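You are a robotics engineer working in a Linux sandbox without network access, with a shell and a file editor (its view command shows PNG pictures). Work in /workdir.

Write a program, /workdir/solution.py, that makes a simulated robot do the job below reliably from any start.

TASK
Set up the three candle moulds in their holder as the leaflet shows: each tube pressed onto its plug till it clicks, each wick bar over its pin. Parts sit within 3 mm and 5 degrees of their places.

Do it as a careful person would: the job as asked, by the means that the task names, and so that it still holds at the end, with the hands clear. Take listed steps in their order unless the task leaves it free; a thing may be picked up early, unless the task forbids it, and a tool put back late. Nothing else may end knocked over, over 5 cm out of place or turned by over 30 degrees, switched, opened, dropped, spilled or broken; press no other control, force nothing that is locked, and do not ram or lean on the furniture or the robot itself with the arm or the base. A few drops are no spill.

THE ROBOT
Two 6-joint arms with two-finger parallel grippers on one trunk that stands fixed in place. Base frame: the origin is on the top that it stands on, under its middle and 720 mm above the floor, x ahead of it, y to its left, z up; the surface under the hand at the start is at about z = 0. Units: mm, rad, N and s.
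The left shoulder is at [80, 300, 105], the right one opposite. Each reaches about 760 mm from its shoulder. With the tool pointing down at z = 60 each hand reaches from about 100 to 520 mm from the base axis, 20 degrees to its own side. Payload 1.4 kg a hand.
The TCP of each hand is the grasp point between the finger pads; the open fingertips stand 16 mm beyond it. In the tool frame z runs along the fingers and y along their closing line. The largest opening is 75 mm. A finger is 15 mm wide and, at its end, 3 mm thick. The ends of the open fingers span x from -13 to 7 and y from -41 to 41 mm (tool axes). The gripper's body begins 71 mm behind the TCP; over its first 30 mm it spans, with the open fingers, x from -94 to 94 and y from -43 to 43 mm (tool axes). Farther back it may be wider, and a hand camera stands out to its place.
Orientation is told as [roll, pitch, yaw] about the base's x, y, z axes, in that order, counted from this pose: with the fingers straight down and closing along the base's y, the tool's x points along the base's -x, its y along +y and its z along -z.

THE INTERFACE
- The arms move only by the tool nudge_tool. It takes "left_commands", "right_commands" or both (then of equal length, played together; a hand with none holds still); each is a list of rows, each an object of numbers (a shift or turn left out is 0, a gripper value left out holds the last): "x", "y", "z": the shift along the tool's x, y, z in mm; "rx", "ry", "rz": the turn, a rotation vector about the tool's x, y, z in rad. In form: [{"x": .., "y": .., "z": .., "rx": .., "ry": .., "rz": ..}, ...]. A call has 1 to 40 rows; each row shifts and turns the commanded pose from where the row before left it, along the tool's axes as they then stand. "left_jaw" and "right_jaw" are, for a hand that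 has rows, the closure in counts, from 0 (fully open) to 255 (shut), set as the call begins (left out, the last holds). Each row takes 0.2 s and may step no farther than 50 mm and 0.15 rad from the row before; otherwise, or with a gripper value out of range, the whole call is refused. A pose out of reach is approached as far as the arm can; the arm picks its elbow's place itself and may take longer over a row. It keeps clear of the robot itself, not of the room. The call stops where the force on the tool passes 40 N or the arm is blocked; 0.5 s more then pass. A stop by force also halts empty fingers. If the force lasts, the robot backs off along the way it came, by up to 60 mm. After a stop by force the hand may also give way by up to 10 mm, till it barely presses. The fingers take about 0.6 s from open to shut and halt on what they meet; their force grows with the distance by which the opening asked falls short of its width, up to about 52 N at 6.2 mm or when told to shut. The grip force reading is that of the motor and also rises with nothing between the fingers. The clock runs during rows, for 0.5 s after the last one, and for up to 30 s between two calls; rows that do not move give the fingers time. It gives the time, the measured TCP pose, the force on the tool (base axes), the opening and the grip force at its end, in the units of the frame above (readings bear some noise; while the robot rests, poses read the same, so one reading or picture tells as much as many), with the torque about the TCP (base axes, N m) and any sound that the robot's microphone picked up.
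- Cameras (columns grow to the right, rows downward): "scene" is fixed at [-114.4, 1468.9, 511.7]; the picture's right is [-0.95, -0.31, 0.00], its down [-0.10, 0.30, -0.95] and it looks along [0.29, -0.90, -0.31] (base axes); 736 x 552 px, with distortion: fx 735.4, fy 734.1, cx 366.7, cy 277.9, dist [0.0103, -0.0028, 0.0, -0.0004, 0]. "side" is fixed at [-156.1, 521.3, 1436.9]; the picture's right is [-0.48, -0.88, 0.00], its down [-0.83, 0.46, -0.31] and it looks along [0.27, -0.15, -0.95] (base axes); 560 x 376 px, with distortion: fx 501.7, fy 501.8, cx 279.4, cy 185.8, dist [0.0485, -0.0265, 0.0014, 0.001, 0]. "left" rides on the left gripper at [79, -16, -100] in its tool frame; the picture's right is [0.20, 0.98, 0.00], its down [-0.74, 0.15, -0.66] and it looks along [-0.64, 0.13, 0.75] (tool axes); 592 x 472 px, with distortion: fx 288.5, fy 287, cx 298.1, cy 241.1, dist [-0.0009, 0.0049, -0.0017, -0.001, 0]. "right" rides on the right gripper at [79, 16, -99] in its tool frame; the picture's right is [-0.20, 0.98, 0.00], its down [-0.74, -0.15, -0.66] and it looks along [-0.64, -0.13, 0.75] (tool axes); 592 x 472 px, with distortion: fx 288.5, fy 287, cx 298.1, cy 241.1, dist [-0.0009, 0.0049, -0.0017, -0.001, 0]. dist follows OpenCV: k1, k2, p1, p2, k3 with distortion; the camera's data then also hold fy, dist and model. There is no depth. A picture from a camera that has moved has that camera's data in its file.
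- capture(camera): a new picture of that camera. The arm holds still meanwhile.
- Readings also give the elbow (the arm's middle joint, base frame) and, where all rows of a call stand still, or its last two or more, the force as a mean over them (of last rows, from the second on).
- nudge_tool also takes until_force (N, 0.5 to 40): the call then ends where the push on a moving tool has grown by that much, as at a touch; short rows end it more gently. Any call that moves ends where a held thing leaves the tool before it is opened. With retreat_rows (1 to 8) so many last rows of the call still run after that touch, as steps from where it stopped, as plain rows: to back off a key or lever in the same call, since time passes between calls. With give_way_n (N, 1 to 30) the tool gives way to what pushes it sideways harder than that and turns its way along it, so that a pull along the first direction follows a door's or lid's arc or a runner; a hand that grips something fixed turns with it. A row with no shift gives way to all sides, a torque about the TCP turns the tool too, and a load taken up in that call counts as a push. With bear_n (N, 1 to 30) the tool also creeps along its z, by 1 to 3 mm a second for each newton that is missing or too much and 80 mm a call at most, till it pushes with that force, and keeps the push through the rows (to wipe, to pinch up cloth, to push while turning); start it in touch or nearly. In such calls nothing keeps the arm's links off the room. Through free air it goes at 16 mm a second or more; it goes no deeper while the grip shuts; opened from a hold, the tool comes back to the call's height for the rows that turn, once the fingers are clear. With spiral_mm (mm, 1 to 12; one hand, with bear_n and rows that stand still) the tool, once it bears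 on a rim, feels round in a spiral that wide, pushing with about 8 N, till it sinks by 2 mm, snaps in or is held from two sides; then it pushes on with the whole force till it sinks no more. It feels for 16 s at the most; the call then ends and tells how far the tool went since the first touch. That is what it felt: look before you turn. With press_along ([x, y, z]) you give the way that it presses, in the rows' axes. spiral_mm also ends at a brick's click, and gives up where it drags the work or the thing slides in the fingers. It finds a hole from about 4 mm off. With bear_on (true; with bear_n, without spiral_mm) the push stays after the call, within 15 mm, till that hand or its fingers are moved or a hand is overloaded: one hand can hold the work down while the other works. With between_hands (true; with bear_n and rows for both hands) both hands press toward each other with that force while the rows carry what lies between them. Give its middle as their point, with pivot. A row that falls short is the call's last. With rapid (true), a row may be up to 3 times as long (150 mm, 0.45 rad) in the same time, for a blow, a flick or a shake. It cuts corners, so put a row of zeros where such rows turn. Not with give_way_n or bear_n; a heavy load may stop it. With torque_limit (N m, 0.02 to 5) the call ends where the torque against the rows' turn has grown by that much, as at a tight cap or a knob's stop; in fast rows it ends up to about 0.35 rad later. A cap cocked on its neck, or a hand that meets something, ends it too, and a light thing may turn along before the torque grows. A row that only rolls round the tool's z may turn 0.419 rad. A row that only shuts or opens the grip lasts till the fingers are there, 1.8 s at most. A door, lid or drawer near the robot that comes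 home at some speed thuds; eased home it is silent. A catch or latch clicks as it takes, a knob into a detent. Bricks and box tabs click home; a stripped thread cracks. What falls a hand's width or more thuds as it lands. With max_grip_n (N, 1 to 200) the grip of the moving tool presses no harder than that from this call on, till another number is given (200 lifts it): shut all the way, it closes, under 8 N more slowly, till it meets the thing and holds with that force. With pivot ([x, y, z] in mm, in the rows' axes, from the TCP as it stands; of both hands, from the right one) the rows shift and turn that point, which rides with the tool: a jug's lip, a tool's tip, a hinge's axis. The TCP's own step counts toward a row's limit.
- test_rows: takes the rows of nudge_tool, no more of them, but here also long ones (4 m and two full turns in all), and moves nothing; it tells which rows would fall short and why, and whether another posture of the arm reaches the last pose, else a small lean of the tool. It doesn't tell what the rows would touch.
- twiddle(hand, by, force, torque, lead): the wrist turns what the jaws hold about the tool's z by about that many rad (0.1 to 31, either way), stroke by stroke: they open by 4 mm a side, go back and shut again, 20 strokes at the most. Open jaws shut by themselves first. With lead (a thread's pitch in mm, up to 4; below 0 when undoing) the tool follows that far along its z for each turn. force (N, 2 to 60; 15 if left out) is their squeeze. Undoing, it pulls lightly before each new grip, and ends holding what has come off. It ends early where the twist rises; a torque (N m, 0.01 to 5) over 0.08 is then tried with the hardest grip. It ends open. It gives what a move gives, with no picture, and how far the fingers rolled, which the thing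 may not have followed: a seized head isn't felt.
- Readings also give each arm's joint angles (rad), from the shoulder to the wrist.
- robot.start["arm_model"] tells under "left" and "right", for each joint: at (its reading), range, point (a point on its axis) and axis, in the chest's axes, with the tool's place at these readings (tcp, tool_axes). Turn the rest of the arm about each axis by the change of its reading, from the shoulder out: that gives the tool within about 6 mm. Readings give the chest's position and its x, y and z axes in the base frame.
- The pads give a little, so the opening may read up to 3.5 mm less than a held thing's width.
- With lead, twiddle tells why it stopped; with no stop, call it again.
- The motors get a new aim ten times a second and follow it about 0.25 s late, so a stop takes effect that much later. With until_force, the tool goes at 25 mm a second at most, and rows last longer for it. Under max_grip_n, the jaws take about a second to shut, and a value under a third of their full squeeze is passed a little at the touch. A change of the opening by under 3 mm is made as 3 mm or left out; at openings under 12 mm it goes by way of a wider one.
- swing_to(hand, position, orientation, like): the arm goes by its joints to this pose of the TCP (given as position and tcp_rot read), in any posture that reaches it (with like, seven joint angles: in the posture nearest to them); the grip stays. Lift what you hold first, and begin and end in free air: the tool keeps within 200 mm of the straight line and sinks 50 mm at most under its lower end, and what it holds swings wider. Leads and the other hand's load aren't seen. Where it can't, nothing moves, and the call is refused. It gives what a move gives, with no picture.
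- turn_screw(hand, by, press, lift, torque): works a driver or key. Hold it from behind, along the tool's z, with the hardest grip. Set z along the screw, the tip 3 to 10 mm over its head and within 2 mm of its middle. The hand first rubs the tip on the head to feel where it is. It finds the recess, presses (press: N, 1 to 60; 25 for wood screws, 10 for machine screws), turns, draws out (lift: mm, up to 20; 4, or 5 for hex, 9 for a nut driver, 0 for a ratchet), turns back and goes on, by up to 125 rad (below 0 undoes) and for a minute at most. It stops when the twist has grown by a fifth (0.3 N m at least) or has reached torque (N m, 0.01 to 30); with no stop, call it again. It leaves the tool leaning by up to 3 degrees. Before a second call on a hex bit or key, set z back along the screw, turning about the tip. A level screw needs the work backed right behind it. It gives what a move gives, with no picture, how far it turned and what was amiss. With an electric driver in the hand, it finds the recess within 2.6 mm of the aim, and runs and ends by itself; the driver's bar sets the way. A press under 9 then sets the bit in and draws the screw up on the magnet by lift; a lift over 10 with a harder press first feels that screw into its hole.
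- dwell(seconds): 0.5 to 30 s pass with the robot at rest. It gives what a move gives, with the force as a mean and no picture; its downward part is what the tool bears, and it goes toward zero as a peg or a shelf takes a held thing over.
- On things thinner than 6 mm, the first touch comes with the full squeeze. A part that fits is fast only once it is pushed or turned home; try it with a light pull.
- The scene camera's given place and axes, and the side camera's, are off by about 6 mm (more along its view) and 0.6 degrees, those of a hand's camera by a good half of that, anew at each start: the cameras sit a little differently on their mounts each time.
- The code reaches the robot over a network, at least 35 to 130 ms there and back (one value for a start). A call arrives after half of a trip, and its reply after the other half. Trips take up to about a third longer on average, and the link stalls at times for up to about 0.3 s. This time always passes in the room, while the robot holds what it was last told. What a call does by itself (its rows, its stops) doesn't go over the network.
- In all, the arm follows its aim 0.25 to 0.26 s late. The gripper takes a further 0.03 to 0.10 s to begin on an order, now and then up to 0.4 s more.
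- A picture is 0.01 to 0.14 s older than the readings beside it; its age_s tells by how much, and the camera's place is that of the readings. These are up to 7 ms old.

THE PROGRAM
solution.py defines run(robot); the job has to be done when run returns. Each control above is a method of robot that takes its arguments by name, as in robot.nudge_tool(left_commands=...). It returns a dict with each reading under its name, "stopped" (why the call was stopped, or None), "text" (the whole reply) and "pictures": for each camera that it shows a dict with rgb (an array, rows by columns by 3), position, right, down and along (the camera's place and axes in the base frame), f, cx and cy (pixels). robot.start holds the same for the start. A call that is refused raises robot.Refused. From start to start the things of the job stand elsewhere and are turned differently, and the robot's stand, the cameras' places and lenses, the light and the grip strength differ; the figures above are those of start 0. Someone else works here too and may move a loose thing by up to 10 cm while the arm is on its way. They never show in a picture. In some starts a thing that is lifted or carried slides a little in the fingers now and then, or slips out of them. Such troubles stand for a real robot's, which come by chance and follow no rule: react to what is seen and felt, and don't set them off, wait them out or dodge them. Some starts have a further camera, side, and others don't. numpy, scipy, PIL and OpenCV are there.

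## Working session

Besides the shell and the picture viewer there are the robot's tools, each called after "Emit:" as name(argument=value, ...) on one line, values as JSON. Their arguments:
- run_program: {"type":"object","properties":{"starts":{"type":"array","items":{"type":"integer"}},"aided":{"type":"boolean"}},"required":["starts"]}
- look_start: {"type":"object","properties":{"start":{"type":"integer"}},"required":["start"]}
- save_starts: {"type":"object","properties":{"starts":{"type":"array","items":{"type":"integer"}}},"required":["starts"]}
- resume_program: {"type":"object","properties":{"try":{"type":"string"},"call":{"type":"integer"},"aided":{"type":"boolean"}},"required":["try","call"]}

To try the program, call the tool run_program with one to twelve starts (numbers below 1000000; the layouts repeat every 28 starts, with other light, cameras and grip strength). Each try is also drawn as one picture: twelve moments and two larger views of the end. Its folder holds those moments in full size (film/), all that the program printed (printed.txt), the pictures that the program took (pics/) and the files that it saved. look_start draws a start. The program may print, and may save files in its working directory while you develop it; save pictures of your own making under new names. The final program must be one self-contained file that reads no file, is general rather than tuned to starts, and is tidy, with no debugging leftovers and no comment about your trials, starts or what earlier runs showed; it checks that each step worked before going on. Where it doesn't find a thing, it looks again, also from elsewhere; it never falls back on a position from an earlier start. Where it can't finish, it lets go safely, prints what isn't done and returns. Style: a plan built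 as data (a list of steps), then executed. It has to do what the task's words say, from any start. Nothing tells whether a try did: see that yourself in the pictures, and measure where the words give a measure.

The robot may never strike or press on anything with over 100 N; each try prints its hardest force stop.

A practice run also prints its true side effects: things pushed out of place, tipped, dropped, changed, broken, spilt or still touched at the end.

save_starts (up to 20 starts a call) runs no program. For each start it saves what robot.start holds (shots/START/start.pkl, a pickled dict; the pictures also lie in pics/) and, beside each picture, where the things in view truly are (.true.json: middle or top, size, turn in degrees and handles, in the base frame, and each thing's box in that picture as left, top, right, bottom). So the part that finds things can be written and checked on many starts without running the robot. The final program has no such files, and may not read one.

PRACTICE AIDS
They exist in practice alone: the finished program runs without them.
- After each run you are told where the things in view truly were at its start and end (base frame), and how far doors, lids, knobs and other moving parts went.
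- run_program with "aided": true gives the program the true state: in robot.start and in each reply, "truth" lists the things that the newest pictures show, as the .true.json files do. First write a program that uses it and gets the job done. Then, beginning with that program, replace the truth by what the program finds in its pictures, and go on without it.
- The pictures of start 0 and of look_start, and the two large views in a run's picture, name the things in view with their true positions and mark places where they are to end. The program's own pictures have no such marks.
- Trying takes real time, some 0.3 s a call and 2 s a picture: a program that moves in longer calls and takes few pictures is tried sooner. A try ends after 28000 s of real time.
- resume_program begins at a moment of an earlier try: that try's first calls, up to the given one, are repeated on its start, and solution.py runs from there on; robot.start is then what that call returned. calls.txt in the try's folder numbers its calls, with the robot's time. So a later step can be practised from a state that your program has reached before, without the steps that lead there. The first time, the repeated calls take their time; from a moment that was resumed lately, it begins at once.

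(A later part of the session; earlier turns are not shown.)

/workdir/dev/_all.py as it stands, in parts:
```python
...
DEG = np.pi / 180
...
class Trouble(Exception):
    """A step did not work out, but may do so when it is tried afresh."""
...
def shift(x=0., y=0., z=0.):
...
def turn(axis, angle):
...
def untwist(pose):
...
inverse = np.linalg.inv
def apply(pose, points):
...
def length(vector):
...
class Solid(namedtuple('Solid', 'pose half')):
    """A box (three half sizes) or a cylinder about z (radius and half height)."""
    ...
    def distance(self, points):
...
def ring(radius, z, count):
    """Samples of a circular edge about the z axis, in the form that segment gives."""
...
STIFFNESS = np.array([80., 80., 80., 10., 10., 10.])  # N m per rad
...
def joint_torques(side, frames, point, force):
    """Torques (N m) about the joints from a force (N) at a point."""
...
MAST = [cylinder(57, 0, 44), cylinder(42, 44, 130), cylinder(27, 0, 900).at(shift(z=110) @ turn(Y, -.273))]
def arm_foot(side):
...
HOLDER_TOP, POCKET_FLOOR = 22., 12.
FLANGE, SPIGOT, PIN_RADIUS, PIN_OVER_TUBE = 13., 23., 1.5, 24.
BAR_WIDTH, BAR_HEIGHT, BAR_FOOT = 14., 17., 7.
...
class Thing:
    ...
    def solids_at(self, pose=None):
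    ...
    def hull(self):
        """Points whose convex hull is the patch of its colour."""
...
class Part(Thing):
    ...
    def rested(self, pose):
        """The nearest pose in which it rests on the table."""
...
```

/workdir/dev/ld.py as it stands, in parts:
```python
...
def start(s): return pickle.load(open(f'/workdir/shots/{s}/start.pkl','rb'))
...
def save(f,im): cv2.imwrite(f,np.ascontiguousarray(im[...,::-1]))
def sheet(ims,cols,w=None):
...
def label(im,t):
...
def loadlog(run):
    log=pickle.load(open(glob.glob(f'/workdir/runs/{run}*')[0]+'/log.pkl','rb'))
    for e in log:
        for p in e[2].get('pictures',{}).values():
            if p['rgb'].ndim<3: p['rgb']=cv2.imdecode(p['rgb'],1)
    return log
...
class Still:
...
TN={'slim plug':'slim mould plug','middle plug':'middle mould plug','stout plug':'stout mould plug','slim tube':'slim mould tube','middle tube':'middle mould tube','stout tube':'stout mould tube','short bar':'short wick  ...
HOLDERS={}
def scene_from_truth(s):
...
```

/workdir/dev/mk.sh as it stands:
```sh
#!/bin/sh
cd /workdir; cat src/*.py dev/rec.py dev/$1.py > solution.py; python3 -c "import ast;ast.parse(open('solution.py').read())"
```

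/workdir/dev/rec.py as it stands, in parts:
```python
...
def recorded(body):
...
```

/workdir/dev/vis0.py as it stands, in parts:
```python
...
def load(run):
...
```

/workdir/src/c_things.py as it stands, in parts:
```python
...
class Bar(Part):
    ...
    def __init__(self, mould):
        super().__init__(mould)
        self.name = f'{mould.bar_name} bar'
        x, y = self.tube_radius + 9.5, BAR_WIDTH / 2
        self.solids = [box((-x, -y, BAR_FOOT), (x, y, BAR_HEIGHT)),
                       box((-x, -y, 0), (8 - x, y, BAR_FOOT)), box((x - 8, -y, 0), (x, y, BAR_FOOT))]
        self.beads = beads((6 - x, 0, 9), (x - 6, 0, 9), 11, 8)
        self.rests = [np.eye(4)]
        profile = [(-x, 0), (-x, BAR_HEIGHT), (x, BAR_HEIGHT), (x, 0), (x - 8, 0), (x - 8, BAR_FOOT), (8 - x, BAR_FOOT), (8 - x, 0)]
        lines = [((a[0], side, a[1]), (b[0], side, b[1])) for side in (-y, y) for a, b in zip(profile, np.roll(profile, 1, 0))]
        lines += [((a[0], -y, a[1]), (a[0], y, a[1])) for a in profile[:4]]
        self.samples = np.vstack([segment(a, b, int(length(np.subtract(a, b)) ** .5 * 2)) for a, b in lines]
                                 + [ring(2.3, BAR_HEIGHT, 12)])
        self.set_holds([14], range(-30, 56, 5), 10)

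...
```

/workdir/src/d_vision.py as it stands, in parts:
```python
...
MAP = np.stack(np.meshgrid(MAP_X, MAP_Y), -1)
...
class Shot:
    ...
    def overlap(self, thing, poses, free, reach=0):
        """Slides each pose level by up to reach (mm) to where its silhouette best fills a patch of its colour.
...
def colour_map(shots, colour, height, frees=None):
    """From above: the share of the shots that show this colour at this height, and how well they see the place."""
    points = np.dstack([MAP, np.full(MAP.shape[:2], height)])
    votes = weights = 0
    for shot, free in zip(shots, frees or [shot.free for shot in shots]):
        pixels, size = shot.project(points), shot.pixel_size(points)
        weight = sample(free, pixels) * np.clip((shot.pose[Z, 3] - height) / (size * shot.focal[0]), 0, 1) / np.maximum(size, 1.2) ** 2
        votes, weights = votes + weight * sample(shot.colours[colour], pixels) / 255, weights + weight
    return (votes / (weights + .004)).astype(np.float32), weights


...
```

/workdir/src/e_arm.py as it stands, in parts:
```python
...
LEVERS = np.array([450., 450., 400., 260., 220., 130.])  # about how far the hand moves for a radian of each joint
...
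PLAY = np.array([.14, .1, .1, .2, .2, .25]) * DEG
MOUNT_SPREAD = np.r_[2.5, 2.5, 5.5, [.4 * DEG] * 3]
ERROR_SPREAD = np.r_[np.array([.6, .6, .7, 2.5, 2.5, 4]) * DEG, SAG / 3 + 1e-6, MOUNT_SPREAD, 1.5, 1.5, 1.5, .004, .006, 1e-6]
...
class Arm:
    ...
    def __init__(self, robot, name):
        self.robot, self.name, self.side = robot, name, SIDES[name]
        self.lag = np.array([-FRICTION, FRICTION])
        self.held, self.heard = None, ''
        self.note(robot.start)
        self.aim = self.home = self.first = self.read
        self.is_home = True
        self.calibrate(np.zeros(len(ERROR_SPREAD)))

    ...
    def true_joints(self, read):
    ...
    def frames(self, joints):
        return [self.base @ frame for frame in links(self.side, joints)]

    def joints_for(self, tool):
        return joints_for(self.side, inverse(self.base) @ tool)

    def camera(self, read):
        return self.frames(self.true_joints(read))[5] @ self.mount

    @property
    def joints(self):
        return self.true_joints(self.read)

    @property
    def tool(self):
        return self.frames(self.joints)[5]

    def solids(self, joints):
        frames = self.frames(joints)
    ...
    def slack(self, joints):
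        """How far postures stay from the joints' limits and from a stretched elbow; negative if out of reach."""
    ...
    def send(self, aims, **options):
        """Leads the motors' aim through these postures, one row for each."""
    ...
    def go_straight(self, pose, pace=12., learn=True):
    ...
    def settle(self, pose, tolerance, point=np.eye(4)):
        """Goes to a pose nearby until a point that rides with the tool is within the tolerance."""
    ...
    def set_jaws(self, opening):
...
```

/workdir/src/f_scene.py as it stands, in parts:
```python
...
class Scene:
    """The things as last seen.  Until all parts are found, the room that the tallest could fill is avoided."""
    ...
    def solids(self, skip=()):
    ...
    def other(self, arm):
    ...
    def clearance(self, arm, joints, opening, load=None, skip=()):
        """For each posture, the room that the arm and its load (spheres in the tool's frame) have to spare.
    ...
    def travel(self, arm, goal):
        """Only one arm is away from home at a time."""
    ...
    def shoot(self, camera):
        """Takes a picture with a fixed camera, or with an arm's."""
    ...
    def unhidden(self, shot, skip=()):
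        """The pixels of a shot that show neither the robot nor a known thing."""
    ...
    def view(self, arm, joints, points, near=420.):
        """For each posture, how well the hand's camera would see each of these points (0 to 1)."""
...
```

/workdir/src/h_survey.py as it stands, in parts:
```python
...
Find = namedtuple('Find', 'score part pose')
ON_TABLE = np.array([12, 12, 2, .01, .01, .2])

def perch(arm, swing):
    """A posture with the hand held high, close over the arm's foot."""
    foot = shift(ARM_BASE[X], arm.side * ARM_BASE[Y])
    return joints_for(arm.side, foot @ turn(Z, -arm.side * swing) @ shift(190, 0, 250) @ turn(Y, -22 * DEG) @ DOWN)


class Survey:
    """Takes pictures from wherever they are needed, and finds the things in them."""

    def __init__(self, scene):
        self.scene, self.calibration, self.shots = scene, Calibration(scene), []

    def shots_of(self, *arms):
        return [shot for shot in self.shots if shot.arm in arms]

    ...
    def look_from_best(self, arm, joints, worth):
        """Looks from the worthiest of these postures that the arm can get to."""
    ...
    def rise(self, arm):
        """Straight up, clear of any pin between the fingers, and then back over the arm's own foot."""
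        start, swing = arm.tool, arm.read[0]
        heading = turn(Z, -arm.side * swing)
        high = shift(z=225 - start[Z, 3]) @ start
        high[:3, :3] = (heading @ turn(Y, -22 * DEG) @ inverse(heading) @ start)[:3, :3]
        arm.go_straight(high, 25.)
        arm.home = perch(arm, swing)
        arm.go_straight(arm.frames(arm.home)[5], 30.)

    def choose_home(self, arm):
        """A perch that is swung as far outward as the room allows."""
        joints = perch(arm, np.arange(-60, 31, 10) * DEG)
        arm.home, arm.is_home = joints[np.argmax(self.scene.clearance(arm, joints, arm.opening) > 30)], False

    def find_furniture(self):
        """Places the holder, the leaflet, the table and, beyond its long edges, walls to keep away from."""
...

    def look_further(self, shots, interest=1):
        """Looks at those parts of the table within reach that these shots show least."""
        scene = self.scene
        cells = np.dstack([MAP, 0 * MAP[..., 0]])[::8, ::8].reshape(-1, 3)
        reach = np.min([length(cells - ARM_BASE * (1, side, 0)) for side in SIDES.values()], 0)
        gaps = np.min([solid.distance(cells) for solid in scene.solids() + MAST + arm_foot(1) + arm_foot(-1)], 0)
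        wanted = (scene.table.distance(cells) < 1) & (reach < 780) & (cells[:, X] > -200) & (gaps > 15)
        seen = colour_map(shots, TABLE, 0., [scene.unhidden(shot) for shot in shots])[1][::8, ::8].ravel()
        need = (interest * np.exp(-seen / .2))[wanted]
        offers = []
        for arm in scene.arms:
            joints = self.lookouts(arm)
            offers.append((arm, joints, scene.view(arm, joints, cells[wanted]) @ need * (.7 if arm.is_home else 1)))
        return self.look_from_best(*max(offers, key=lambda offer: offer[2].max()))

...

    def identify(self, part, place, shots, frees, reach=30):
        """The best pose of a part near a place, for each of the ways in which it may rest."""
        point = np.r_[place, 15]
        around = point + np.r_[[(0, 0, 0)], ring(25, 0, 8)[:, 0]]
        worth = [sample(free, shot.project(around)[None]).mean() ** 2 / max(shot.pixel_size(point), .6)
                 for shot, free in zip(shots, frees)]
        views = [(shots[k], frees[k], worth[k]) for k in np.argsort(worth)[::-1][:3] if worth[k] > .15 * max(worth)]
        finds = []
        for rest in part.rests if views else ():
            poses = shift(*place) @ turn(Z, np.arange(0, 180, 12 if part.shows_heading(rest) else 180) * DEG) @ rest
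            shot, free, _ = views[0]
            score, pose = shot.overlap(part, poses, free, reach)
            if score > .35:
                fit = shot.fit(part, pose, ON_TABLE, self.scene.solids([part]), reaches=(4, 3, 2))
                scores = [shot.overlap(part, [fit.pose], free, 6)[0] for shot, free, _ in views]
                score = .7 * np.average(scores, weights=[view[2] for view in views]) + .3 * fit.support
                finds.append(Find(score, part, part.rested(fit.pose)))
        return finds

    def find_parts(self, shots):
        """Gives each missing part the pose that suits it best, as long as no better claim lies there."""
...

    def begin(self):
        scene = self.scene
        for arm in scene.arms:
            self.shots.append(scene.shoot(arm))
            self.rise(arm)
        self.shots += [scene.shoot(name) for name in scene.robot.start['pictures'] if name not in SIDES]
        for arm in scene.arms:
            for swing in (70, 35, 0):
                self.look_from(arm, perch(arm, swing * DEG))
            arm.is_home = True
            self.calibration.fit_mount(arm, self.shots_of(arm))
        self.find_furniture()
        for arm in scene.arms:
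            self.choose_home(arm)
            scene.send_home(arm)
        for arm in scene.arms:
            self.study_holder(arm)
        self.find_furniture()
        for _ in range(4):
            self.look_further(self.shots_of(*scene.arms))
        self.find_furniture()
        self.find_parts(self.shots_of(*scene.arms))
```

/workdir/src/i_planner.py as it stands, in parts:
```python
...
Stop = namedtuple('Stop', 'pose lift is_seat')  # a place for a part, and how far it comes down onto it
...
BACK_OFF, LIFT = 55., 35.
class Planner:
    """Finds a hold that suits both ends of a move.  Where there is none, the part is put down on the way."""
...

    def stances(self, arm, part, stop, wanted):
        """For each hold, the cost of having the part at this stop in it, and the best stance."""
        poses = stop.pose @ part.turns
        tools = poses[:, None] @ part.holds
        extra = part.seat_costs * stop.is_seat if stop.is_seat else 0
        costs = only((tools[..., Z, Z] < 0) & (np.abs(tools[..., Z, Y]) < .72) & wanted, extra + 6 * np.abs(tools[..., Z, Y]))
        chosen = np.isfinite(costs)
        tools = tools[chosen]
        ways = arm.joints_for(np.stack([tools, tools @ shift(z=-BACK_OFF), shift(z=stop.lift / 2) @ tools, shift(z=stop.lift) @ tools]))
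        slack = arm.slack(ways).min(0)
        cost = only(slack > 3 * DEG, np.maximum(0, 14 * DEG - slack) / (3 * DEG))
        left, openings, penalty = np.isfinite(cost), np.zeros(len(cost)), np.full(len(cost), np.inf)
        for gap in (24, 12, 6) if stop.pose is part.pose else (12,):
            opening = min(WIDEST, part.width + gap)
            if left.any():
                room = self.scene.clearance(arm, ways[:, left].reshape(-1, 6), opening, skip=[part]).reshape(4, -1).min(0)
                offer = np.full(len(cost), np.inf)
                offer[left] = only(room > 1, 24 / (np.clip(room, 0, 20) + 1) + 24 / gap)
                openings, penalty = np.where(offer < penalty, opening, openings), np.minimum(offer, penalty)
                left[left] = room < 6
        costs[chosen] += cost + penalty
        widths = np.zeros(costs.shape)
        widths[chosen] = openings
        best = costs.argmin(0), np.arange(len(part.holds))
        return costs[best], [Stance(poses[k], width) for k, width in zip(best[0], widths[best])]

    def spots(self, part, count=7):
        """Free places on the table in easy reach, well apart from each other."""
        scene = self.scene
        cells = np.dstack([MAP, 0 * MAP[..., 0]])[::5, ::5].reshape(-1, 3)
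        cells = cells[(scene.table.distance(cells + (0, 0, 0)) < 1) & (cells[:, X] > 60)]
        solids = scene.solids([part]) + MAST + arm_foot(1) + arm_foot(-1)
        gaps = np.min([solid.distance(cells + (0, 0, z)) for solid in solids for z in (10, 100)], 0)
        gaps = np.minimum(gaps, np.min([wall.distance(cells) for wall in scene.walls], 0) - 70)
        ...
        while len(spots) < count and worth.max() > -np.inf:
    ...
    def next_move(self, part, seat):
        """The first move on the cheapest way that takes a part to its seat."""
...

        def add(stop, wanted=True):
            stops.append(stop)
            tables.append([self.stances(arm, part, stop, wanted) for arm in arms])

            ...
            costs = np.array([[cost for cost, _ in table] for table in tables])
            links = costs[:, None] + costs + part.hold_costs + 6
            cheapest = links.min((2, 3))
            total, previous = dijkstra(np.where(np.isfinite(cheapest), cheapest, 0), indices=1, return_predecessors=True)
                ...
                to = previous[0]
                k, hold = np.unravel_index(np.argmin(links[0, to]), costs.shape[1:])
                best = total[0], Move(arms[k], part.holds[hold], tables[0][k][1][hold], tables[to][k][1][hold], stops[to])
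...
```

```bash
cd /workdir; python3 - <<'E'
p='dev/ld.py'; s=open(p).read()
s=s.replace("glob.glob(f'/workdir/runs/{run}*')[0]","sorted(glob.glob(f'/workdir/runs/{run}*'))[0]")
s=s[:s.index("HOLDERS={}")]+'''def scene_from_layout(run):
    d=pickle.load(open(f'/workdir/runs/{run}/layout.pkl','rb'));s=int(run.split('start')[1])
    scene=Scene(Still([(0,0,start(s))]))
    for t in [scene.holder,scene.leaflet]+scene.parts: t.pose=d[t.name]
    scene.table=Solid(*d['table']);scene.walls=[Solid(*w) for w in d['walls']]
    sv=Survey(scene)
    for a in scene.arms: sv.choose_home(a)
    return scene
'''
open(p,'w').write(s)

p='src/e_arm.py'; s=open(p).read()
s=s.replace("""        self.aim = self.home = self.first = self.read
        self.is_home = True
""","""        self.aim = self.first = self.read
        self.home_swing, self.is_home = self.read[0], True
""")
s=s.replace('''    @property
    def tool(self):''','''    def perch(self, swing):
        """A posture with the hand held high, close over the arm's foot."""
        return self.true_joints(PERCH + np.multiply.outer(swing, np.eye(6)[0]))

    @property
    def home(self):
        return self.perch(self.home_swing)

    @property
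    def tool(self):''')
s=s.replace("MOUNT_SPREAD = ","PERCH = np.array([0, -24, 97, 81, 90, 0]) * DEG\nMOUNT_SPREAD = ")
open(p,'w').write(s)

p='src/h_survey.py'; s=open(p).read()
s=s.replace(s[s.index("def perch("):s.index("class Survey:")],'')
s=s.replace("""        start, swing = arm.tool, arm.read[0]
        heading = turn(Z, -arm.side * swing)
""","""        start, heading = arm.tool, turn(Z, -arm.side * arm.read[0])
""")
s=s.replace("        arm.home = perch(arm, swing)\n","")
s=s.replace("""        joints = perch(arm, np.arange(-60, 31, 10) * DEG)
        arm.home, arm.is_home = joints[np.argmax(self.scene.clearance(arm, joints, arm.opening) > 30)], False
""","""        swings = np.arange(-60, 31, 10) * DEG
        arm.home_swing, arm.is_home = swings[np.argmax(self.scene.clearance(arm, arm.perch(swings), arm.opening) > 30)], False
""")
s=s.replace("perch(arm, swing * DEG)","arm.perch(swing * DEG)")
s=s.replace("""        for _ in range(4):
            self.look_further(self.shots_of(*scene.arms))
        self.find_furniture()
        self.find_parts(self.shots_of(*scene.arms))
""","""        for _ in range(4):
            self.look_further(self.shots_of(*scene.arms))
        self.find_furniture()
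        self.search(0)
""")
s=s.replace('''    def begin(self):''','''    def search(self, since, interest=1):
        """Finds the missing parts in the hands' shots from this one on, and takes more until it has them all."""
        for _ in range(14):
            shots = [shot for shot in self.shots[since:] if shot.arm]
            if shots:
                self.find_parts(shots)
            missing = [part.name for part in self.scene.parts if part.pose is None]
            if not missing:
                return
            print('   missing', missing)  #DBG
            self.look_further(shots, interest)
        raise Trouble(f'not found: {", ".join(missing)}')

    def inspect(self, part, arm, joints):
        """Looks at a part from a posture close to this one.  If it is gone, it is sought, first of all nearby."""
        scene, last = self.scene, part.pose
        noise = scene.random.normal(size=(1500, 6)) * scene.random.uniform(10, 110, (1500, 1)) / LEVERS
        noise = noise[(arm.slack(joints + noise) > 4 * DEG) & (arm.frames(joints + noise)[5][:, Z, 3] > 110)]
        noise = noise[scene.clearance(arm, joints + noise, arm.opening) > 22]
        points, middle = apply(last, part.hull()[::3]), apply(last, part.hull()).mean(0)
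        worth = scene.view(arm, joints + noise, points, 220.).mean(1) ** 3 * scene.in_sight(arm, joints + noise, middle, [part])
        worth *= 2 + scene.view(arm, joints + noise, middle + ring(90, 0, 12)[:, 0]).mean(1) - length(noise * LEVERS) / 400
        since, part.pose = len(self.shots), last
        shot = self.look_from_best(arm, joints + noise, worth)
        kin = [other for other in scene.parts if other.colour == part.colour]
        finds = [find for other in kin for find in self.identify(other, last[:2, 3], [shot], [scene.unhidden(shot, [part])], [part])]
        best = max(finds, key=lambda find: find.score, default=Find(0, None, None))
        print('   inspect', part.name, [(f.part.name, round(f.score, 2)) for f in finds], None if best.part is None else best.pose[:2, 3] - last[:2, 3])  #DBG
        part.pose = None
        if best.score > .62:
            best.part.pose = best.pose
        self.search(since, lambda cells: .05 + np.exp(-(length(cells - middle) / 160) ** 2))

    def begin(self):''')
s=s.replace("def search(self, since, interest=1):","def search(self, since, interest=None):")
s=s.replace("def look_further(self, shots, interest=1):","def look_further(self, shots, interest=None):")
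s=s.replace("need = (interest * np.exp(-seen / .2))[wanted]","need = (np.exp(-seen / .2) * (interest(cells) if interest else 1))[wanted]")
s=s.replace("def identify(self, part, place, shots, frees, reach=30):","def identify(self, part, place, shots, frees, skip=()):")
s=s.replace("shot.overlap(part, poses, free, reach)","shot.overlap(part, poses, free, 35)")
s=s.replace("shot.fit(part, pose, ON_TABLE, self.scene.solids([part]), reaches=(4, 3, 2))","shot.fit(part, pose, ON_TABLE, self.scene.solids([part, *skip]), reaches=(4, 3, 2))")
open(p,'w').write(s)

p='src/f_scene.py'; s=open(p).read()
s=s.rstrip('\n')+'''

    def in_sight(self, arm, joints, point, skip):
        """For each posture, whether nothing stands between the hand's camera and the point."""
        eyes = (arm.frames(joints)[5] @ arm.mount)[:, None, :3, 3]
        lines = point + np.linspace(.1, 1, 16)[:, None] * (eyes - point)
        return np.min([solid.distance(lines) for solid in self.solids(skip) + MAST + arm_foot(1) + arm_foot(-1)], (0, 2)) > 6


'''
open(p,'w').write(s)
p='src/d_vision.py'; s=open(p).read()
s=s.replace("    votes = weights = 0\n","    votes = weights = np.zeros(MAP.shape[:2])\n")
open(p,'w').write(s)
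p='src/i_planner.py'; s=open(p).read()
s=s.replace("for gap in (24, 12, 6) if stop.pose is part.pose else (12,):","for gap in (24, 12, 6):")
s=s.replace("def stances(self, arm, part, stop, wanted):","def stances(self, arm, part, stop):").replace(" & wanted, extra",", extra")
s=s.replace("extra = part.seat_costs * stop.is_seat if stop.is_seat else 0","extra = part.seat_costs if stop.is_seat else 0")
s=s.replace("def add(stop, wanted=True):","def add(stop):").replace("self.stances(arm, part, stop, wanted)","self.stances(arm, part, stop)")
s=s.replace("scene.table.distance(cells + (0, 0, 0))","scene.table.distance(cells)")
s=s.replace("links = costs[:, None]","moves = costs[:, None]").replace("links.min","moves.min").replace("links[0, to]","moves[0, to]")
open(p,'w').write(s)
E
cat > src/j_handling.py <<'E'
# ---------------------------------------------------------------- taking and placing parts

NEARLY_KNOWN = np.array([4, 4, 2, .006, .006, .05])
IN_HAND = np.array([3, .4, 3, .008, .05, .008])


class Handling:
    """Fine moves go by the latest picture, so that what is left of an arm's errors cancels out."""

    def __init__(self, survey):
        self.survey, self.scene, self.planner = survey, survey.scene, Planner(survey.scene)

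    def see(self, shot, thing, pose, spread=NEARLY_KNOWN):
        """Where a shot shows a thing that should be close to this pose."""
        held = shot.arm.held
        others = self.scene.solids([thing]) + (held.solids_at(shot.tool @ held.grip) if held else [])
        fit = shot.fit(thing, pose, spread, others, reaches=(2, 3, 2, 2), slide=12)
        print('   see', thing.name, round(fit.support, 2), fit.count, untwist(inverse(shift(*pose[:3, 3])) @ fit.pose @ inverse(pose) @ shift(*pose[:3, 3])) * [1, 1, 1, 57, 57, 57])  #DBG
        return fit

    def see_held(self, shot):
        """Finds how the part sits between the fingers."""
        part = shot.arm.held
        fit = shot.fit(part, shot.tool @ part.grip, IN_HAND, self.scene.solids(), shot.tool, (2, 3, 2, 2), slide=12)
        print('   held', part.name, round(fit.support, 2), fit.count, untwist(inverse(shot.tool) @ fit.pose @ inverse(part.grip)) * [1, 1, 1, 57, 57, 57])  #DBG
        if fit.support < .4:
            raise Trouble(f'the {part.name} is not seen in the hand')
        part.grip = inverse(shot.tool) @ fit.pose

    def pick(self, part, move):
        scene, arm, pose = self.scene, move.arm, move.source.pose
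        scene.travel(arm, arm.joints_for(pose @ move.hold @ shift(z=-BACK_OFF)))
        arm.set_jaws(move.source.opening)
        for gap in (18, 0):
            fit = self.see(scene.shoot(arm), part, pose)
            if fit.support < .4:
                raise Trouble(f'the {part.name} is not where it was')
            pose = fit.pose
            arm.go_straight(pose @ move.hold @ shift(z=-gap))
            arm.settle(pose @ move.hold @ shift(z=-gap), 1.5)
        arm.set_jaws(0)
        print('   opening', arm.opening)  #DBG
        if abs(arm.opening - part.width + 1.5) > 3.5:
            raise Trouble(f'the fingers have missed the {part.name}')
        arm.held, part.grip = part, inverse(move.hold)
        arm.go_straight(shift(z=LIFT) @ arm.tool)
        self.see_held(scene.shoot(arm))

    def carry(self, part, move):
        arm = move.arm
        above = shift(z=move.stop.lift) @ move.target.pose
        self.scene.travel(arm, arm.joints_for(above @ move.hold))
        self.see_held(self.scene.shoot(arm))

    def let_go(self, arm, opening):
        part = arm.held
        part.pose = arm.tool @ part.grip
        arm.set_jaws(opening)
        arm.held = None
        arm.go_straight(arm.tool @ shift(z=-BACK_OFF))

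    def put_down(self, part, move):
        arm = move.arm
        goal = move.target.pose @ inverse(part.grip)
        arm.go_straight(shift(z=7) @ goal)
        arm.settle(shift(z=7) @ goal, 1.5)
        arm.go_straight(shift(z=-1.5) @ goal, 4., learn=False)
        self.let_go(arm, move.target.opening)
        part.pose = part.rested(part.pose)

    def line_up(self, part, move, base, height, point):
        """Brings the held part to this height over its seat on base, a point of it exactly.  Gives the tool's seated pose."""
        arm, seat = move.arm, move.target.pose
        place = inverse(base.pose) @ seat @ point
        arm.go_straight(shift(z=height) @ seat @ inverse(part.grip), 15.)
        seen = base.pose
        for _ in range(4):
            shot = self.scene.shoot(arm)
            self.see_held(shot)
            fit = self.see(shot, base, seen)
            if fit.support < .4:
                raise Trouble(f'the {base.name} is not seen under the {part.name}')
            seen = fit.pose
            goal = shift(*(seen @ place - base.pose @ place)[:3, 3]) @ seat @ inverse(part.grip)
            miss = (arm.tool @ part.grip @ point - shift(z=height) @ goal @ part.grip @ point)[:3, 3]
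            print('   miss', miss)  #DBG
            if length(miss[:2]) < .7:
                break
            arm.settle(shift(z=height) @ goal, .5, part.grip @ point)
        return goal

    def bring(self, part, seat):
        """Takes a part, by way of the table if need be, until it hangs over its seat."""
        for _ in range(4):
            move = self.planner.next_move(part, seat)
            self.survey.inspect(part, move.arm, move.arm.joints_for(move.source.pose @ move.hold @ shift(z=-BACK_OFF)))
            move = self.planner.next_move(part, seat)
            print(' move', part.name, move.arm.name, 'hold', move.hold[:3, 3], round(np.arctan2(move.hold[0, 2], -move.hold[2, 2]) / DEG), 'to', move.stop.pose[:3, 3], move.stop.is_seat, self.planner.debug)  #DBG
            self.pick(part, move)
            self.carry(part, move)
            if move.stop.is_seat:
                return move
            self.put_down(part, move)
        raise Trouble(f'the {part.name} does not get to its place')


E
cat > dev/x3.py <<'E'
def body(robot):
    scene=Scene(robot);sv=Survey(scene);sv.begin();h=Handling(sv)
    def where(arm,goal,part,point=np.eye(4)): return (arm.tool@part.grip@point-goal@part.grip@point)[:3,3]
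    def n(): return len(robot.log)
    for k in (2,):
        plug,tube,bar=scene.plugs[k],scene.tubes[k],scene.bars[k]
        seat=scene.holder.pose@shift(plug.mould.pocket_x,0,POCKET_FLOOR)
        move=h.bring(plug,Stop(seat,35.,True));arm=move.arm
        goal=h.line_up(plug,move,scene.holder,14,np.eye(4))
        for z in (8,4,1,-1,-3,-5):
            arm.go_straight(shift(z=z)@goal,4.,learn=z>3);print(n(),'z',z,where(arm,goal,plug),arm.force,arm.heard)
        h.let_go(arm,move.target.opening)
        shot=scene.shoot(arm);h.see(shot,scene.holder,scene.holder.pose);h.see(shot,plug,seat);plug.pose=seat
        seat=seat@shift(z=FLANGE+tube.half)
        move=h.bring(tube,Stop(seat,2*tube.half+PIN_OVER_TUBE+15,True));arm=move.arm
        bottom=shift(z=-tube.half)
        goal=h.line_up(tube,move,plug,16,bottom)
        for z in (10,7,4,2,0):
            arm.go_straight(shift(z=z)@goal,4.,learn=z>8);print(n(),'z',z,where(arm,goal,tube,bottom),arm.force,arm.heard)
        aim=arm.aim;fr=arm.frames(arm.joints)
        give=joint_torques(arm.side,fr,(arm.tool@tube.grip@bottom)[:3,3],np.array([0,0,-1.]))/STIFFNESS
        print('give',give/DEG)
        for f in range(3,34,3):
            try: arm.send(np.linspace(arm.aim,aim+f*give,3)[1:])
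            except Trouble as t: print(t);break
            print(n(),'f',f,where(arm,goal,tube,bottom),untwist(arm.tool@inverse(goal))[3:]/DEG,arm.force,arm.heard)
            if f in (6,15,24,33): h.see_held(scene.shoot(arm))
        print(robot.log[-2][2]['text'])
        arm.send(np.linspace(arm.aim,aim,6)[1:]);print(n(),'back',where(arm,goal,tube,bottom),arm.force,arm.heard)
        h.let_go(arm,move.target.opening)
        shot=scene.shoot(arm);h.see(shot,scene.holder,scene.holder.pose);h.see(shot,tube,seat);tube.pose=seat
        seat=seat@shift(z=tube.half-BAR_FOOT)
        move=h.bring(bar,Stop(seat,46.,True));arm=move.arm
        goal=h.line_up(bar,move,tube,28,shift(z=BAR_FOOT))
        for z in (22,18,12,6,2,0):
            arm.go_straight(shift(z=z)@goal,4.,learn=z>20);print(n(),'z',z,where(arm,goal,bar),arm.force,arm.heard)
        h.let_go(arm,move.target.opening)
        shot=scene.shoot(arm);h.see(shot,bar,seat)
run=recorded(body)
E
dev/mk.sh x3; cat > dev/p1.py <<'E'
from ld import *
for run in sys.argv[1:]:
    scene=scene_from_layout(run);pl=Planner(scene)
    if any(p.pose is None for p in scene.parts): continue
    print(run)
    seats={}
    for pg,tb,br in zip(scene.plugs,scene.tubes,scene.bars):
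        s=scene.holder.pose@shift(pg.mould.pocket_x,0,POCKET_FLOOR);seats[pg]=Stop(s,35.,True)
        s=s@shift(z=FLANGE+tb.half);seats[tb]=Stop(s,2*tb.half+PIN_OVER_TUBE+15,True)
        seats[br]=Stop(s@shift(z=tb.half-BAR_FOOT),46.,True)
    for p in scene.parts:
        t=time.time();out=[]
        for _ in range(4):
            try: m=pl.next_move(p,seats[p])
            except Trouble: out.append('FAIL');p.pose=seats[p].pose;break
            out.append(f"{m.arm.name[0]} h{m.hold[2,3]:.0f} t{np.arctan2(m.hold[0,2],-m.hold[2,2])/DEG:.0f} c{pl.debug[0]:.0f}"+('' if m.stop.is_seat else f" ->{m.stop.pose[:3,3].round()}"))
            p.pose=m.stop.pose
            if m.stop.is_seat: break
        print('  ',p.name,' | '.join(out),round(time.time()-t))
E
python3 dev/p1.py 010_start0
```

```text
010_start0
   slim plug l h112 t20 c14 0
   middle plug l h82 t10 c13 0
   stout plug l h52 t20 c12 0
   slim tube r h8 t-50 c30 ->[440. -80.  65.] | l h31 t38 c17 1
   middle tube l h4 t-50 c28 ->[320. 540.  50.] | l h27 t30 c14 1
   stout tube r h1 t-42 c23 ->[180. -40.  35.] | l h13 t14 c12 1
   short bar FAIL 1
   middle bar FAIL 1
   long bar FAIL 1
```

```bash
cd /workdir; sed -i 's/self.set_holds(\[14\], range(-30, 56, 5), 10)/self.set_holds([15], range(-30, 56, 5), 10)/' src/c_things.py
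sed -i 's/seats\[br\]=Stop(s@shift(z=tb.half-BAR_FOOT),46.,True)/seats[br]=Stop(s@shift(z=tb.half-BAR_FOOT+3),43.,True)/' dev/p1.py
sed -i 's/seat=seat@shift(z=tube.half-BAR_FOOT)/seat=seat@shift(z=tube.half-BAR_FOOT+3)/; s/Stop(seat,46.,True)/Stop(seat,43.,True)/; s/h.line_up(bar,move,tube,28,/h.line_up(bar,move,tube,25,/; s/for z in (22,18,12,6,2,0):/for z in (19,15,9,3,0,-2):/' dev/x3.py
python3 dev/p1.py 010_start0 010_start6 010_start7 010_start9 010_start10 010_start11; dev/mk.sh x3
```

```text
010_start0
   slim plug l h112 t20 c14 0
   middle plug l h82 t10 c13 0
   stout plug l h52 t20 c12 0
   slim tube r h8 t-50 c30 ->[440. -80.  65.] | l h31 t38 c17 1
   middle tube l h4 t-50 c28 ->[320. 540.  50.] | l h27 t30 c14 1
   stout tube r h1 t-42 c23 ->[180. -40.  35.] | l h13 t14 c12 1
   short bar FAIL 1
   middle bar FAIL 1
   long bar l h24 t20 c17 0
010_start6
   slim plug r h112 t40 c15 0
   middle plug r h82 t20 c13 0
   stout plug r h52 t10 c12 0
   slim tube r h8 t-50 c29 ->[160.  80.  65.] | r h31 t38 c16 1
   middle tube l h37 t-58 c34 ->[380.  20.  50.] | r h16 t30 c15 1
   stout tube r h23 t-42 c23 ->[160.  80.  35.] | r h13 t14 c12 1
   short bar r h25 t10 c32 ->[160. -40.   0.] | l h22 t45 c18 1
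   middle bar FAIL 1
   long bar FAIL 1
010_start7
   slim plug l h112 t20 c14 0
   middle plug l h82 t10 c13 0
   stout plug l h52 t20 c12 0
   slim tube l h16 t-90 c57 ->[400. 400.  18.] | l h8 t54 c28 ->[300. 420.  65.] | l h42 t38 c16 7
   middle tube r h4 t54 c25 ->[ 280. -140.   50.] | l h27 t30 c14 1
   stout tube r h1 t-42 c27 ->[140. -80.  35.] | l h13 t14 c12 1
   short bar FAIL 1
   middle bar r h24 t30 c21 0
   long bar l h25 t0 c33 ->[140. -80.   0.] | r h24 t20 c17 1
010_start9
   slim plug l h112 t20 c14 0
   middle plug l h122 t80 c26 ->[400. 460.   0.] | l h82 t10 c13 1
   stout plug l h52 t10 c12 0
   slim tube r h8 t-50 c29 ->[160. -20.  65.] | l h42 t38 c16 1
   middle tube r h4 t-50 c25 ->[160. -20.  50.] | l h38 t30 c14 1
   stout tube r h11 t54 c24 ->[180. -80.  35.] | r h13 t22 c12 1
   short bar FAIL 1
   middle bar FAIL 1
   long bar l h25 t10 c30 ->[180. -80.   0.] | r h24 t20 c17 1
010_start10
   slim plug l h112 t20 c15 0
   middle plug l h82 t10 c13 0
   stout plug l h52 t10 c12 0
   slim tube l h8 t54 c30 ->[320. 540.  65.] | l h31 t38 c17 1
   middle tube l h4 t-50 c26 ->[380. 460.  50.] | l h27 t30 c14 1
   stout tube l h1 t-42 c23 ->[380. 460.  35.] | l h13 t14 c12 1
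   short bar FAIL 1
   middle bar l h25 t0 c38 ->[200. -40.   0.] | r h22 t45 c22 1
   long bar l h24 t20 c17 0
010_start11
   slim plug l h112 t30 c15 0
   middle plug l h82 t40 c15 0
   stout plug l h52 t50 c23 ->[180. -20.   0.] | l h52 t10 c12 1
   slim tube r h8 t54 c28 ->[ 260. -140.   65.] | l h42 t38 c16 1
   middle tube l h37 t54 c26 ->[ 260. -140.   50.] | l h38 t30 c14 1
   stout tube r h11 t54 c27 ->[140.  80.  35.] | r h13 t22 c12 1
   short bar FAIL 1
   middle bar FAIL 1
   long bar l h25 t10 c30 ->[140.  80.   0.] | r h24 t20 c17 1
```

Emit:
run_program(starts=[0])

```text
start 0: the program ran to its end; ended at 356 s after 144 calls; force stops 0; side effects: none; picture: runs/011_start0/film.png
truly, at the start (base frame, mm): slim mould plug middle [138.0, 511.0, 84.0], turned -177.0 degrees; short wick bar middle [174.0, 145.0, 9.0], turned -10.0 degrees; middle mould plug middle [278.0, 545.0, 69.0], turned -50.0 degrees; middle wick bar middle [200.0, 301.0, 9.0], turned -161.0 degrees; stout mould plug middle [304.0, 676.0, 54.0], turned 160.0 degrees; long wick bar middle [438.0, 82.0, 9.0], turned 37.0 degrees; slim mould tube middle [203.0, 59.0, 18.0], turned 148.0 degrees; middle mould tube middle [420.0, 286.0, 23.0], turned -69.0 degrees; stout mould tube middle [402.0, -235.0, 27.0], turned -11.0 degrees; leaflet middle [615.0, 466.0, 133.0], turned -85.0 degrees
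truly, at the end (base frame, mm): slim mould plug middle [138.0, 511.0, 84.0], turned -177.0 degrees; short wick bar middle [174.0, 145.0, 9.0], turned -10.0 degrees; middle mould plug middle [278.0, 545.0, 69.0], turned -50.0 degrees; middle wick bar middle [200.0, 301.0, 9.0], turned -161.0 degrees; stout mould plug middle [330.0, 105.0, 68.0], turned 53.0 degrees; long wick bar middle [438.0, 82.0, 9.0], turned 37.0 degrees; slim mould tube middle [203.0, 59.0, 18.0], turned 148.0 degrees; middle mould tube middle [420.0, 286.0, 23.0], turned -69.0 degrees; stout mould tube middle [160.0, -76.0, 35.0], turned -46.0 degrees; leaflet middle [615.0, 466.0, 133.0], turned -85.0 degrees
0.74]
   held stout plug 0.77 75 [-0.05 -0.04  0.1  -0.    0.05  0.  ]
   see holder 1.0 61 [-0.25 -0.05 -0.33  0.04  0.07 -0.1 ]
   miss [ 0.66 -0.05  0.27]
85 z 8 [-0.28  0.81  6.89] [ 0.6 -0.3  1.1] 
86 z 4 [-0.9   0.42  4.59] [ 1.9 -0.3 -0.9] 
87 z 1 [0.14 0.61 2.41] [-0.2 -0.7  2.8] 
88 z -1 [ 0.14 -0.45  2.29] [-0.6  0.8  4.5] 
89 z -3 [ 0.05 -0.74  2.28] [ 1.  -1.2  5.8] 
90 z -5 [0.61 0.01 2.09] [ 1.  -0.5  8. ] 
   see holder 0.96 73 [-0.5   0.66  0.17  0.1   0.15  0.03]
   see stout plug 0.86 97 [-0.87  1.    2.13  0.16  0.24 -0.01]
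   inspect stout tube [('slim tube', np.float64(0.37)), ('slim tube', np.float64(0.43)), ('middle tube', np.float64(0.41)), ('middle tube', np.float64(0.51)), ('stout tube', np.float64(0.44)), ('stout tube', np.float64(0.85))] [1.61 2.02]
 move stout tube right hold [3.35 0.   0.72] -42 to [160. -80.  35.] False (np.float64(22.877098874530535), np.int32(4), np.int32(1), np.float64(10.8496026669749))
   see stout tube 0.82 111 [-1.85 -1.62  1.5   0.02  0.06 -0.18]
   see stout tube 0.9 114 [ 0.16 -0.09  0.02 -0.05 -0.24 -0.59]
   opening 54.3
   held stout tube 0.98 53 [-0.42  0.21 -0.49  0.07 -0.24  0.09]
   held stout tube 1.0 54 [ 0.17  0.05 -0.01 -0.04  0.35 -0.03]
   inspect stout tube [] None
   missing ['stout tube']
   missing ['stout tube']
   missing ['stout tube']
   missing ['stout tube']
   missing ['stout tube']
   missing ['stout tube']
   missing ['stout tube']
   missing ['stout tube']
   missing ['stout tube']
   missing ['stout tube']
   missing ['stout tube']
   missing ['stout tube']
   missing ['stout tube']
   missing ['stout tube']
Traceback (most recent call last):
  File "solution.py", line 1481, in run
    try: body(rec)
         ~~~~^^^^^
  File "solution.py", line 1502, in body
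    move=h.bring(tube,Stop(seat,2*tube.half+PIN_OVER_TUBE+15,True));arm=move.arm
  File "solution.py", line 1455, in bring
    self.survey.inspect(part, move.arm, move.arm.joints_for(move.source.pose @ move.hold @ shift(z=-BACK_OFF)))
    ~~~~~~~~~~~~~~~~~~~^^^^^^^^^^^^^^^^^^^^^^^^^^^^^^^^^^^^^^^^^^^^^^^^^^^^^^^^^^^^^^^^^^^^^^^^^^^^^^^^^^^^^^^^
  File "solution.py", line 1245, in inspect
    self.search(since, lambda cells: .05 + np.exp(-(length(cells - middle) / 160) ** 2))
    ~~~~~~~~~~~^^^^^^^^^^^^^^^^^^^^^^^^^^^^^^^^^^^^^^^^^^^^^^^^^^^^^^^^^^^^^^^^^^^^^^^^^
  File "solution.py", line 1225, in search
    raise Trouble(f'not found: {", ".join(missing)}')
<run_path>.Trouble: not found: stout tube

calls 145 cpu 58
```

```bash
cd /workdir; head -24 runs/011_start0/printed.txt | cut -c1-200; cat > dev/pics.py <<'E'
from ld import *
log=loadlog(sys.argv[1]);a,b=int(sys.argv[2]),int(sys.argv[3]);cols=int(sys.argv[4]) if len(sys.argv)>4 else 4
ims=[label(p['rgb'].copy(),f'{i} {n}') for i,e in enumerate(log) if a<=i<=b and e[0]=='capture' for n,p in e[2]['pictures'].items()]
save('pics/a.png',sheet(ims,cols,1800//cols if cols>3 else None))
E
python3 dev/pics.py 011_start0 46 118 5
```

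```text
   inspect stout plug [('slim plug', np.float64(0.47)), ('middle plug', np.float64(0.68)), ('stout plug', np.float64(0.9))] [-0.85 -1.92]
 move stout plug left hold [ 0.  0. 52.] 20 to [330.63 104.93  12.  ] True (np.float64(12.252380952380953), np.int32(1), np.int32(-9999), np.float64(12.252380952380953))
   see stout plug 0.77 108 [ 0.2   0.25  0.62  0.25  0.15 -0.08]
   see stout plug 0.73 98 [ 1.63 -1.14  0.3   0.03  0.16  0.01]
   opening 2.2
   held stout plug 0.76 72 [-0.83  0.08  0.49  0.06  0.31 -0.02]
   held stout plug 0.77 74 [ 0.09  0.06 -0.    0.07  0.06 -0.03]
   held stout plug 0.78 75 [-0.13 -0.05  0.27 -0.1   0.25  0.04]
   see holder 1.0 62 [-0.68  0.48 -0.17  0.05  0.07  0.05]
   miss [-0.87 -0.09 -0.45]
   held stout plug 0.78 75 [ 0.06  0.01 -0.07  0.01 -0.09 -0.01]
   see holder 1.0 61 [-0.2  -0.08 -0.12  0.06  0.04  0.01]
   miss [-1.4   1.95 -0.56]
   held stout plug 0.78 75 [-0.07  0.09  0.14  0.13  0.09 -0.05]
   see holder 1.0 62 [-0.36 -0.79  0.32 -0.01 -0.1  -0.07]
   miss [ 0.33  0.87 -0.74]
   held stout plug 0.77 75 [-0.05 -0.04  0.1  -0.    0.05  0.  ]
   see holder 1.0 61 [-0.25 -0.05 -0.33  0.04  0.07 -0.1 ]
   miss [ 0.66 -0.05  0.27]
85 z 8 [-0.28  0.81  6.89] [ 0.6 -0.3  1.1] 
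86 z 4 [-0.9   0.42  4.59] [ 1.9 -0.3 -0.9] 
87 z 1 [0.14 0.61 2.41] [-0.2 -0.7  2.8] 
88 z -1 [ 0.14 -0.45  2.29] [-0.6  0.8  4.5] 
89 z -3 [ 0.05 -0.74  2.28] [ 1.  -1.2  5.8] 
```

View /workdir/pics/a.png

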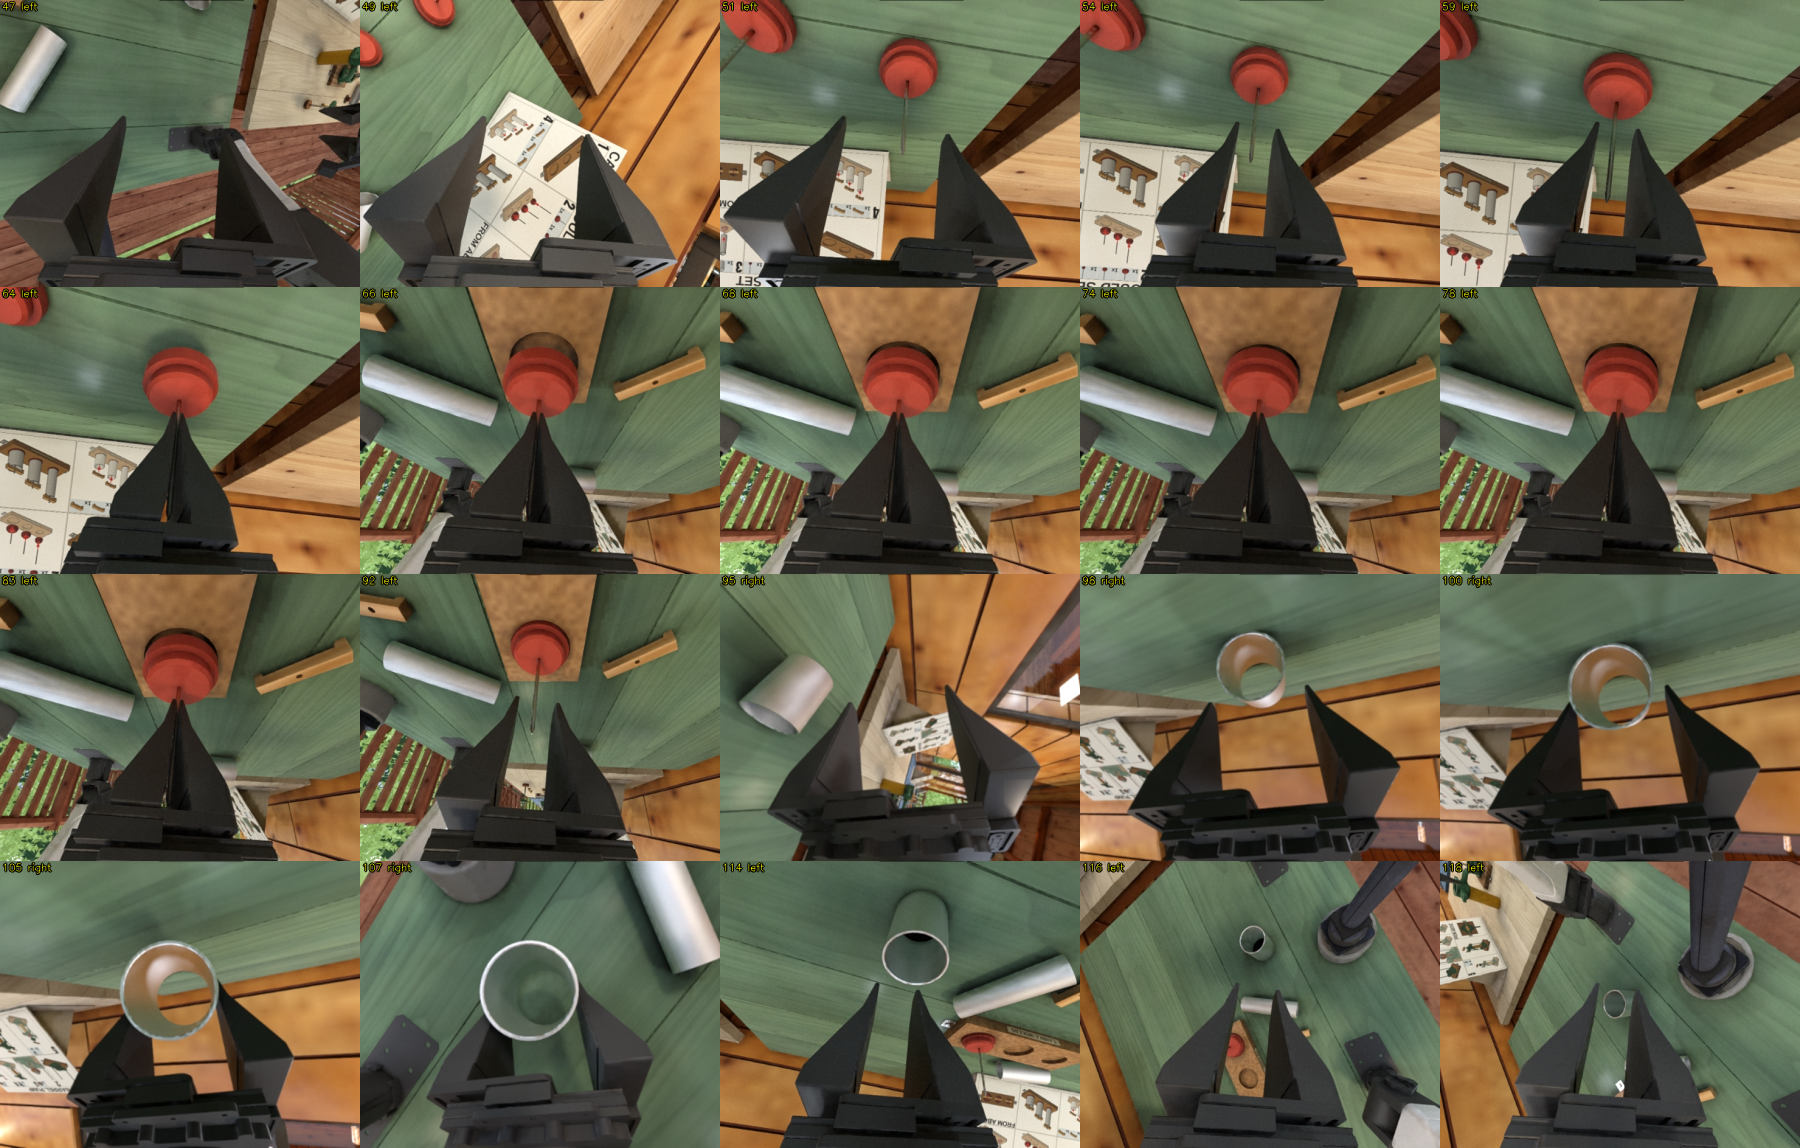

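```bash
cd /workdir; cat > dev/t.py <<'E'
from ld import *
log=loadlog('011_start0')
def ridge(rgb):
    g=np.log(cv2.GaussianBlur(rgb.astype(np.float32),(0,0),.6)[...,[0,2]].mean(2)+12)
    return cv2.morphologyEx(g,cv2.MORPH_TOPHAT,cv2.getStructuringElement(cv2.MORPH_ELLIPSE,(7,7)))
ims=[log[i][2]['pictures']['left']['rgb'][:330,150:500] for i in (114,116,118,120,122)]
ims2=[np.dstack([np.clip(ridge(i)*600,0,255).astype(np.uint8)]*3) for i in ims]
save('pics/a.png',sheet(ims+ims2,5))
E
python3 dev/t.py
```

```text
(no output)
```

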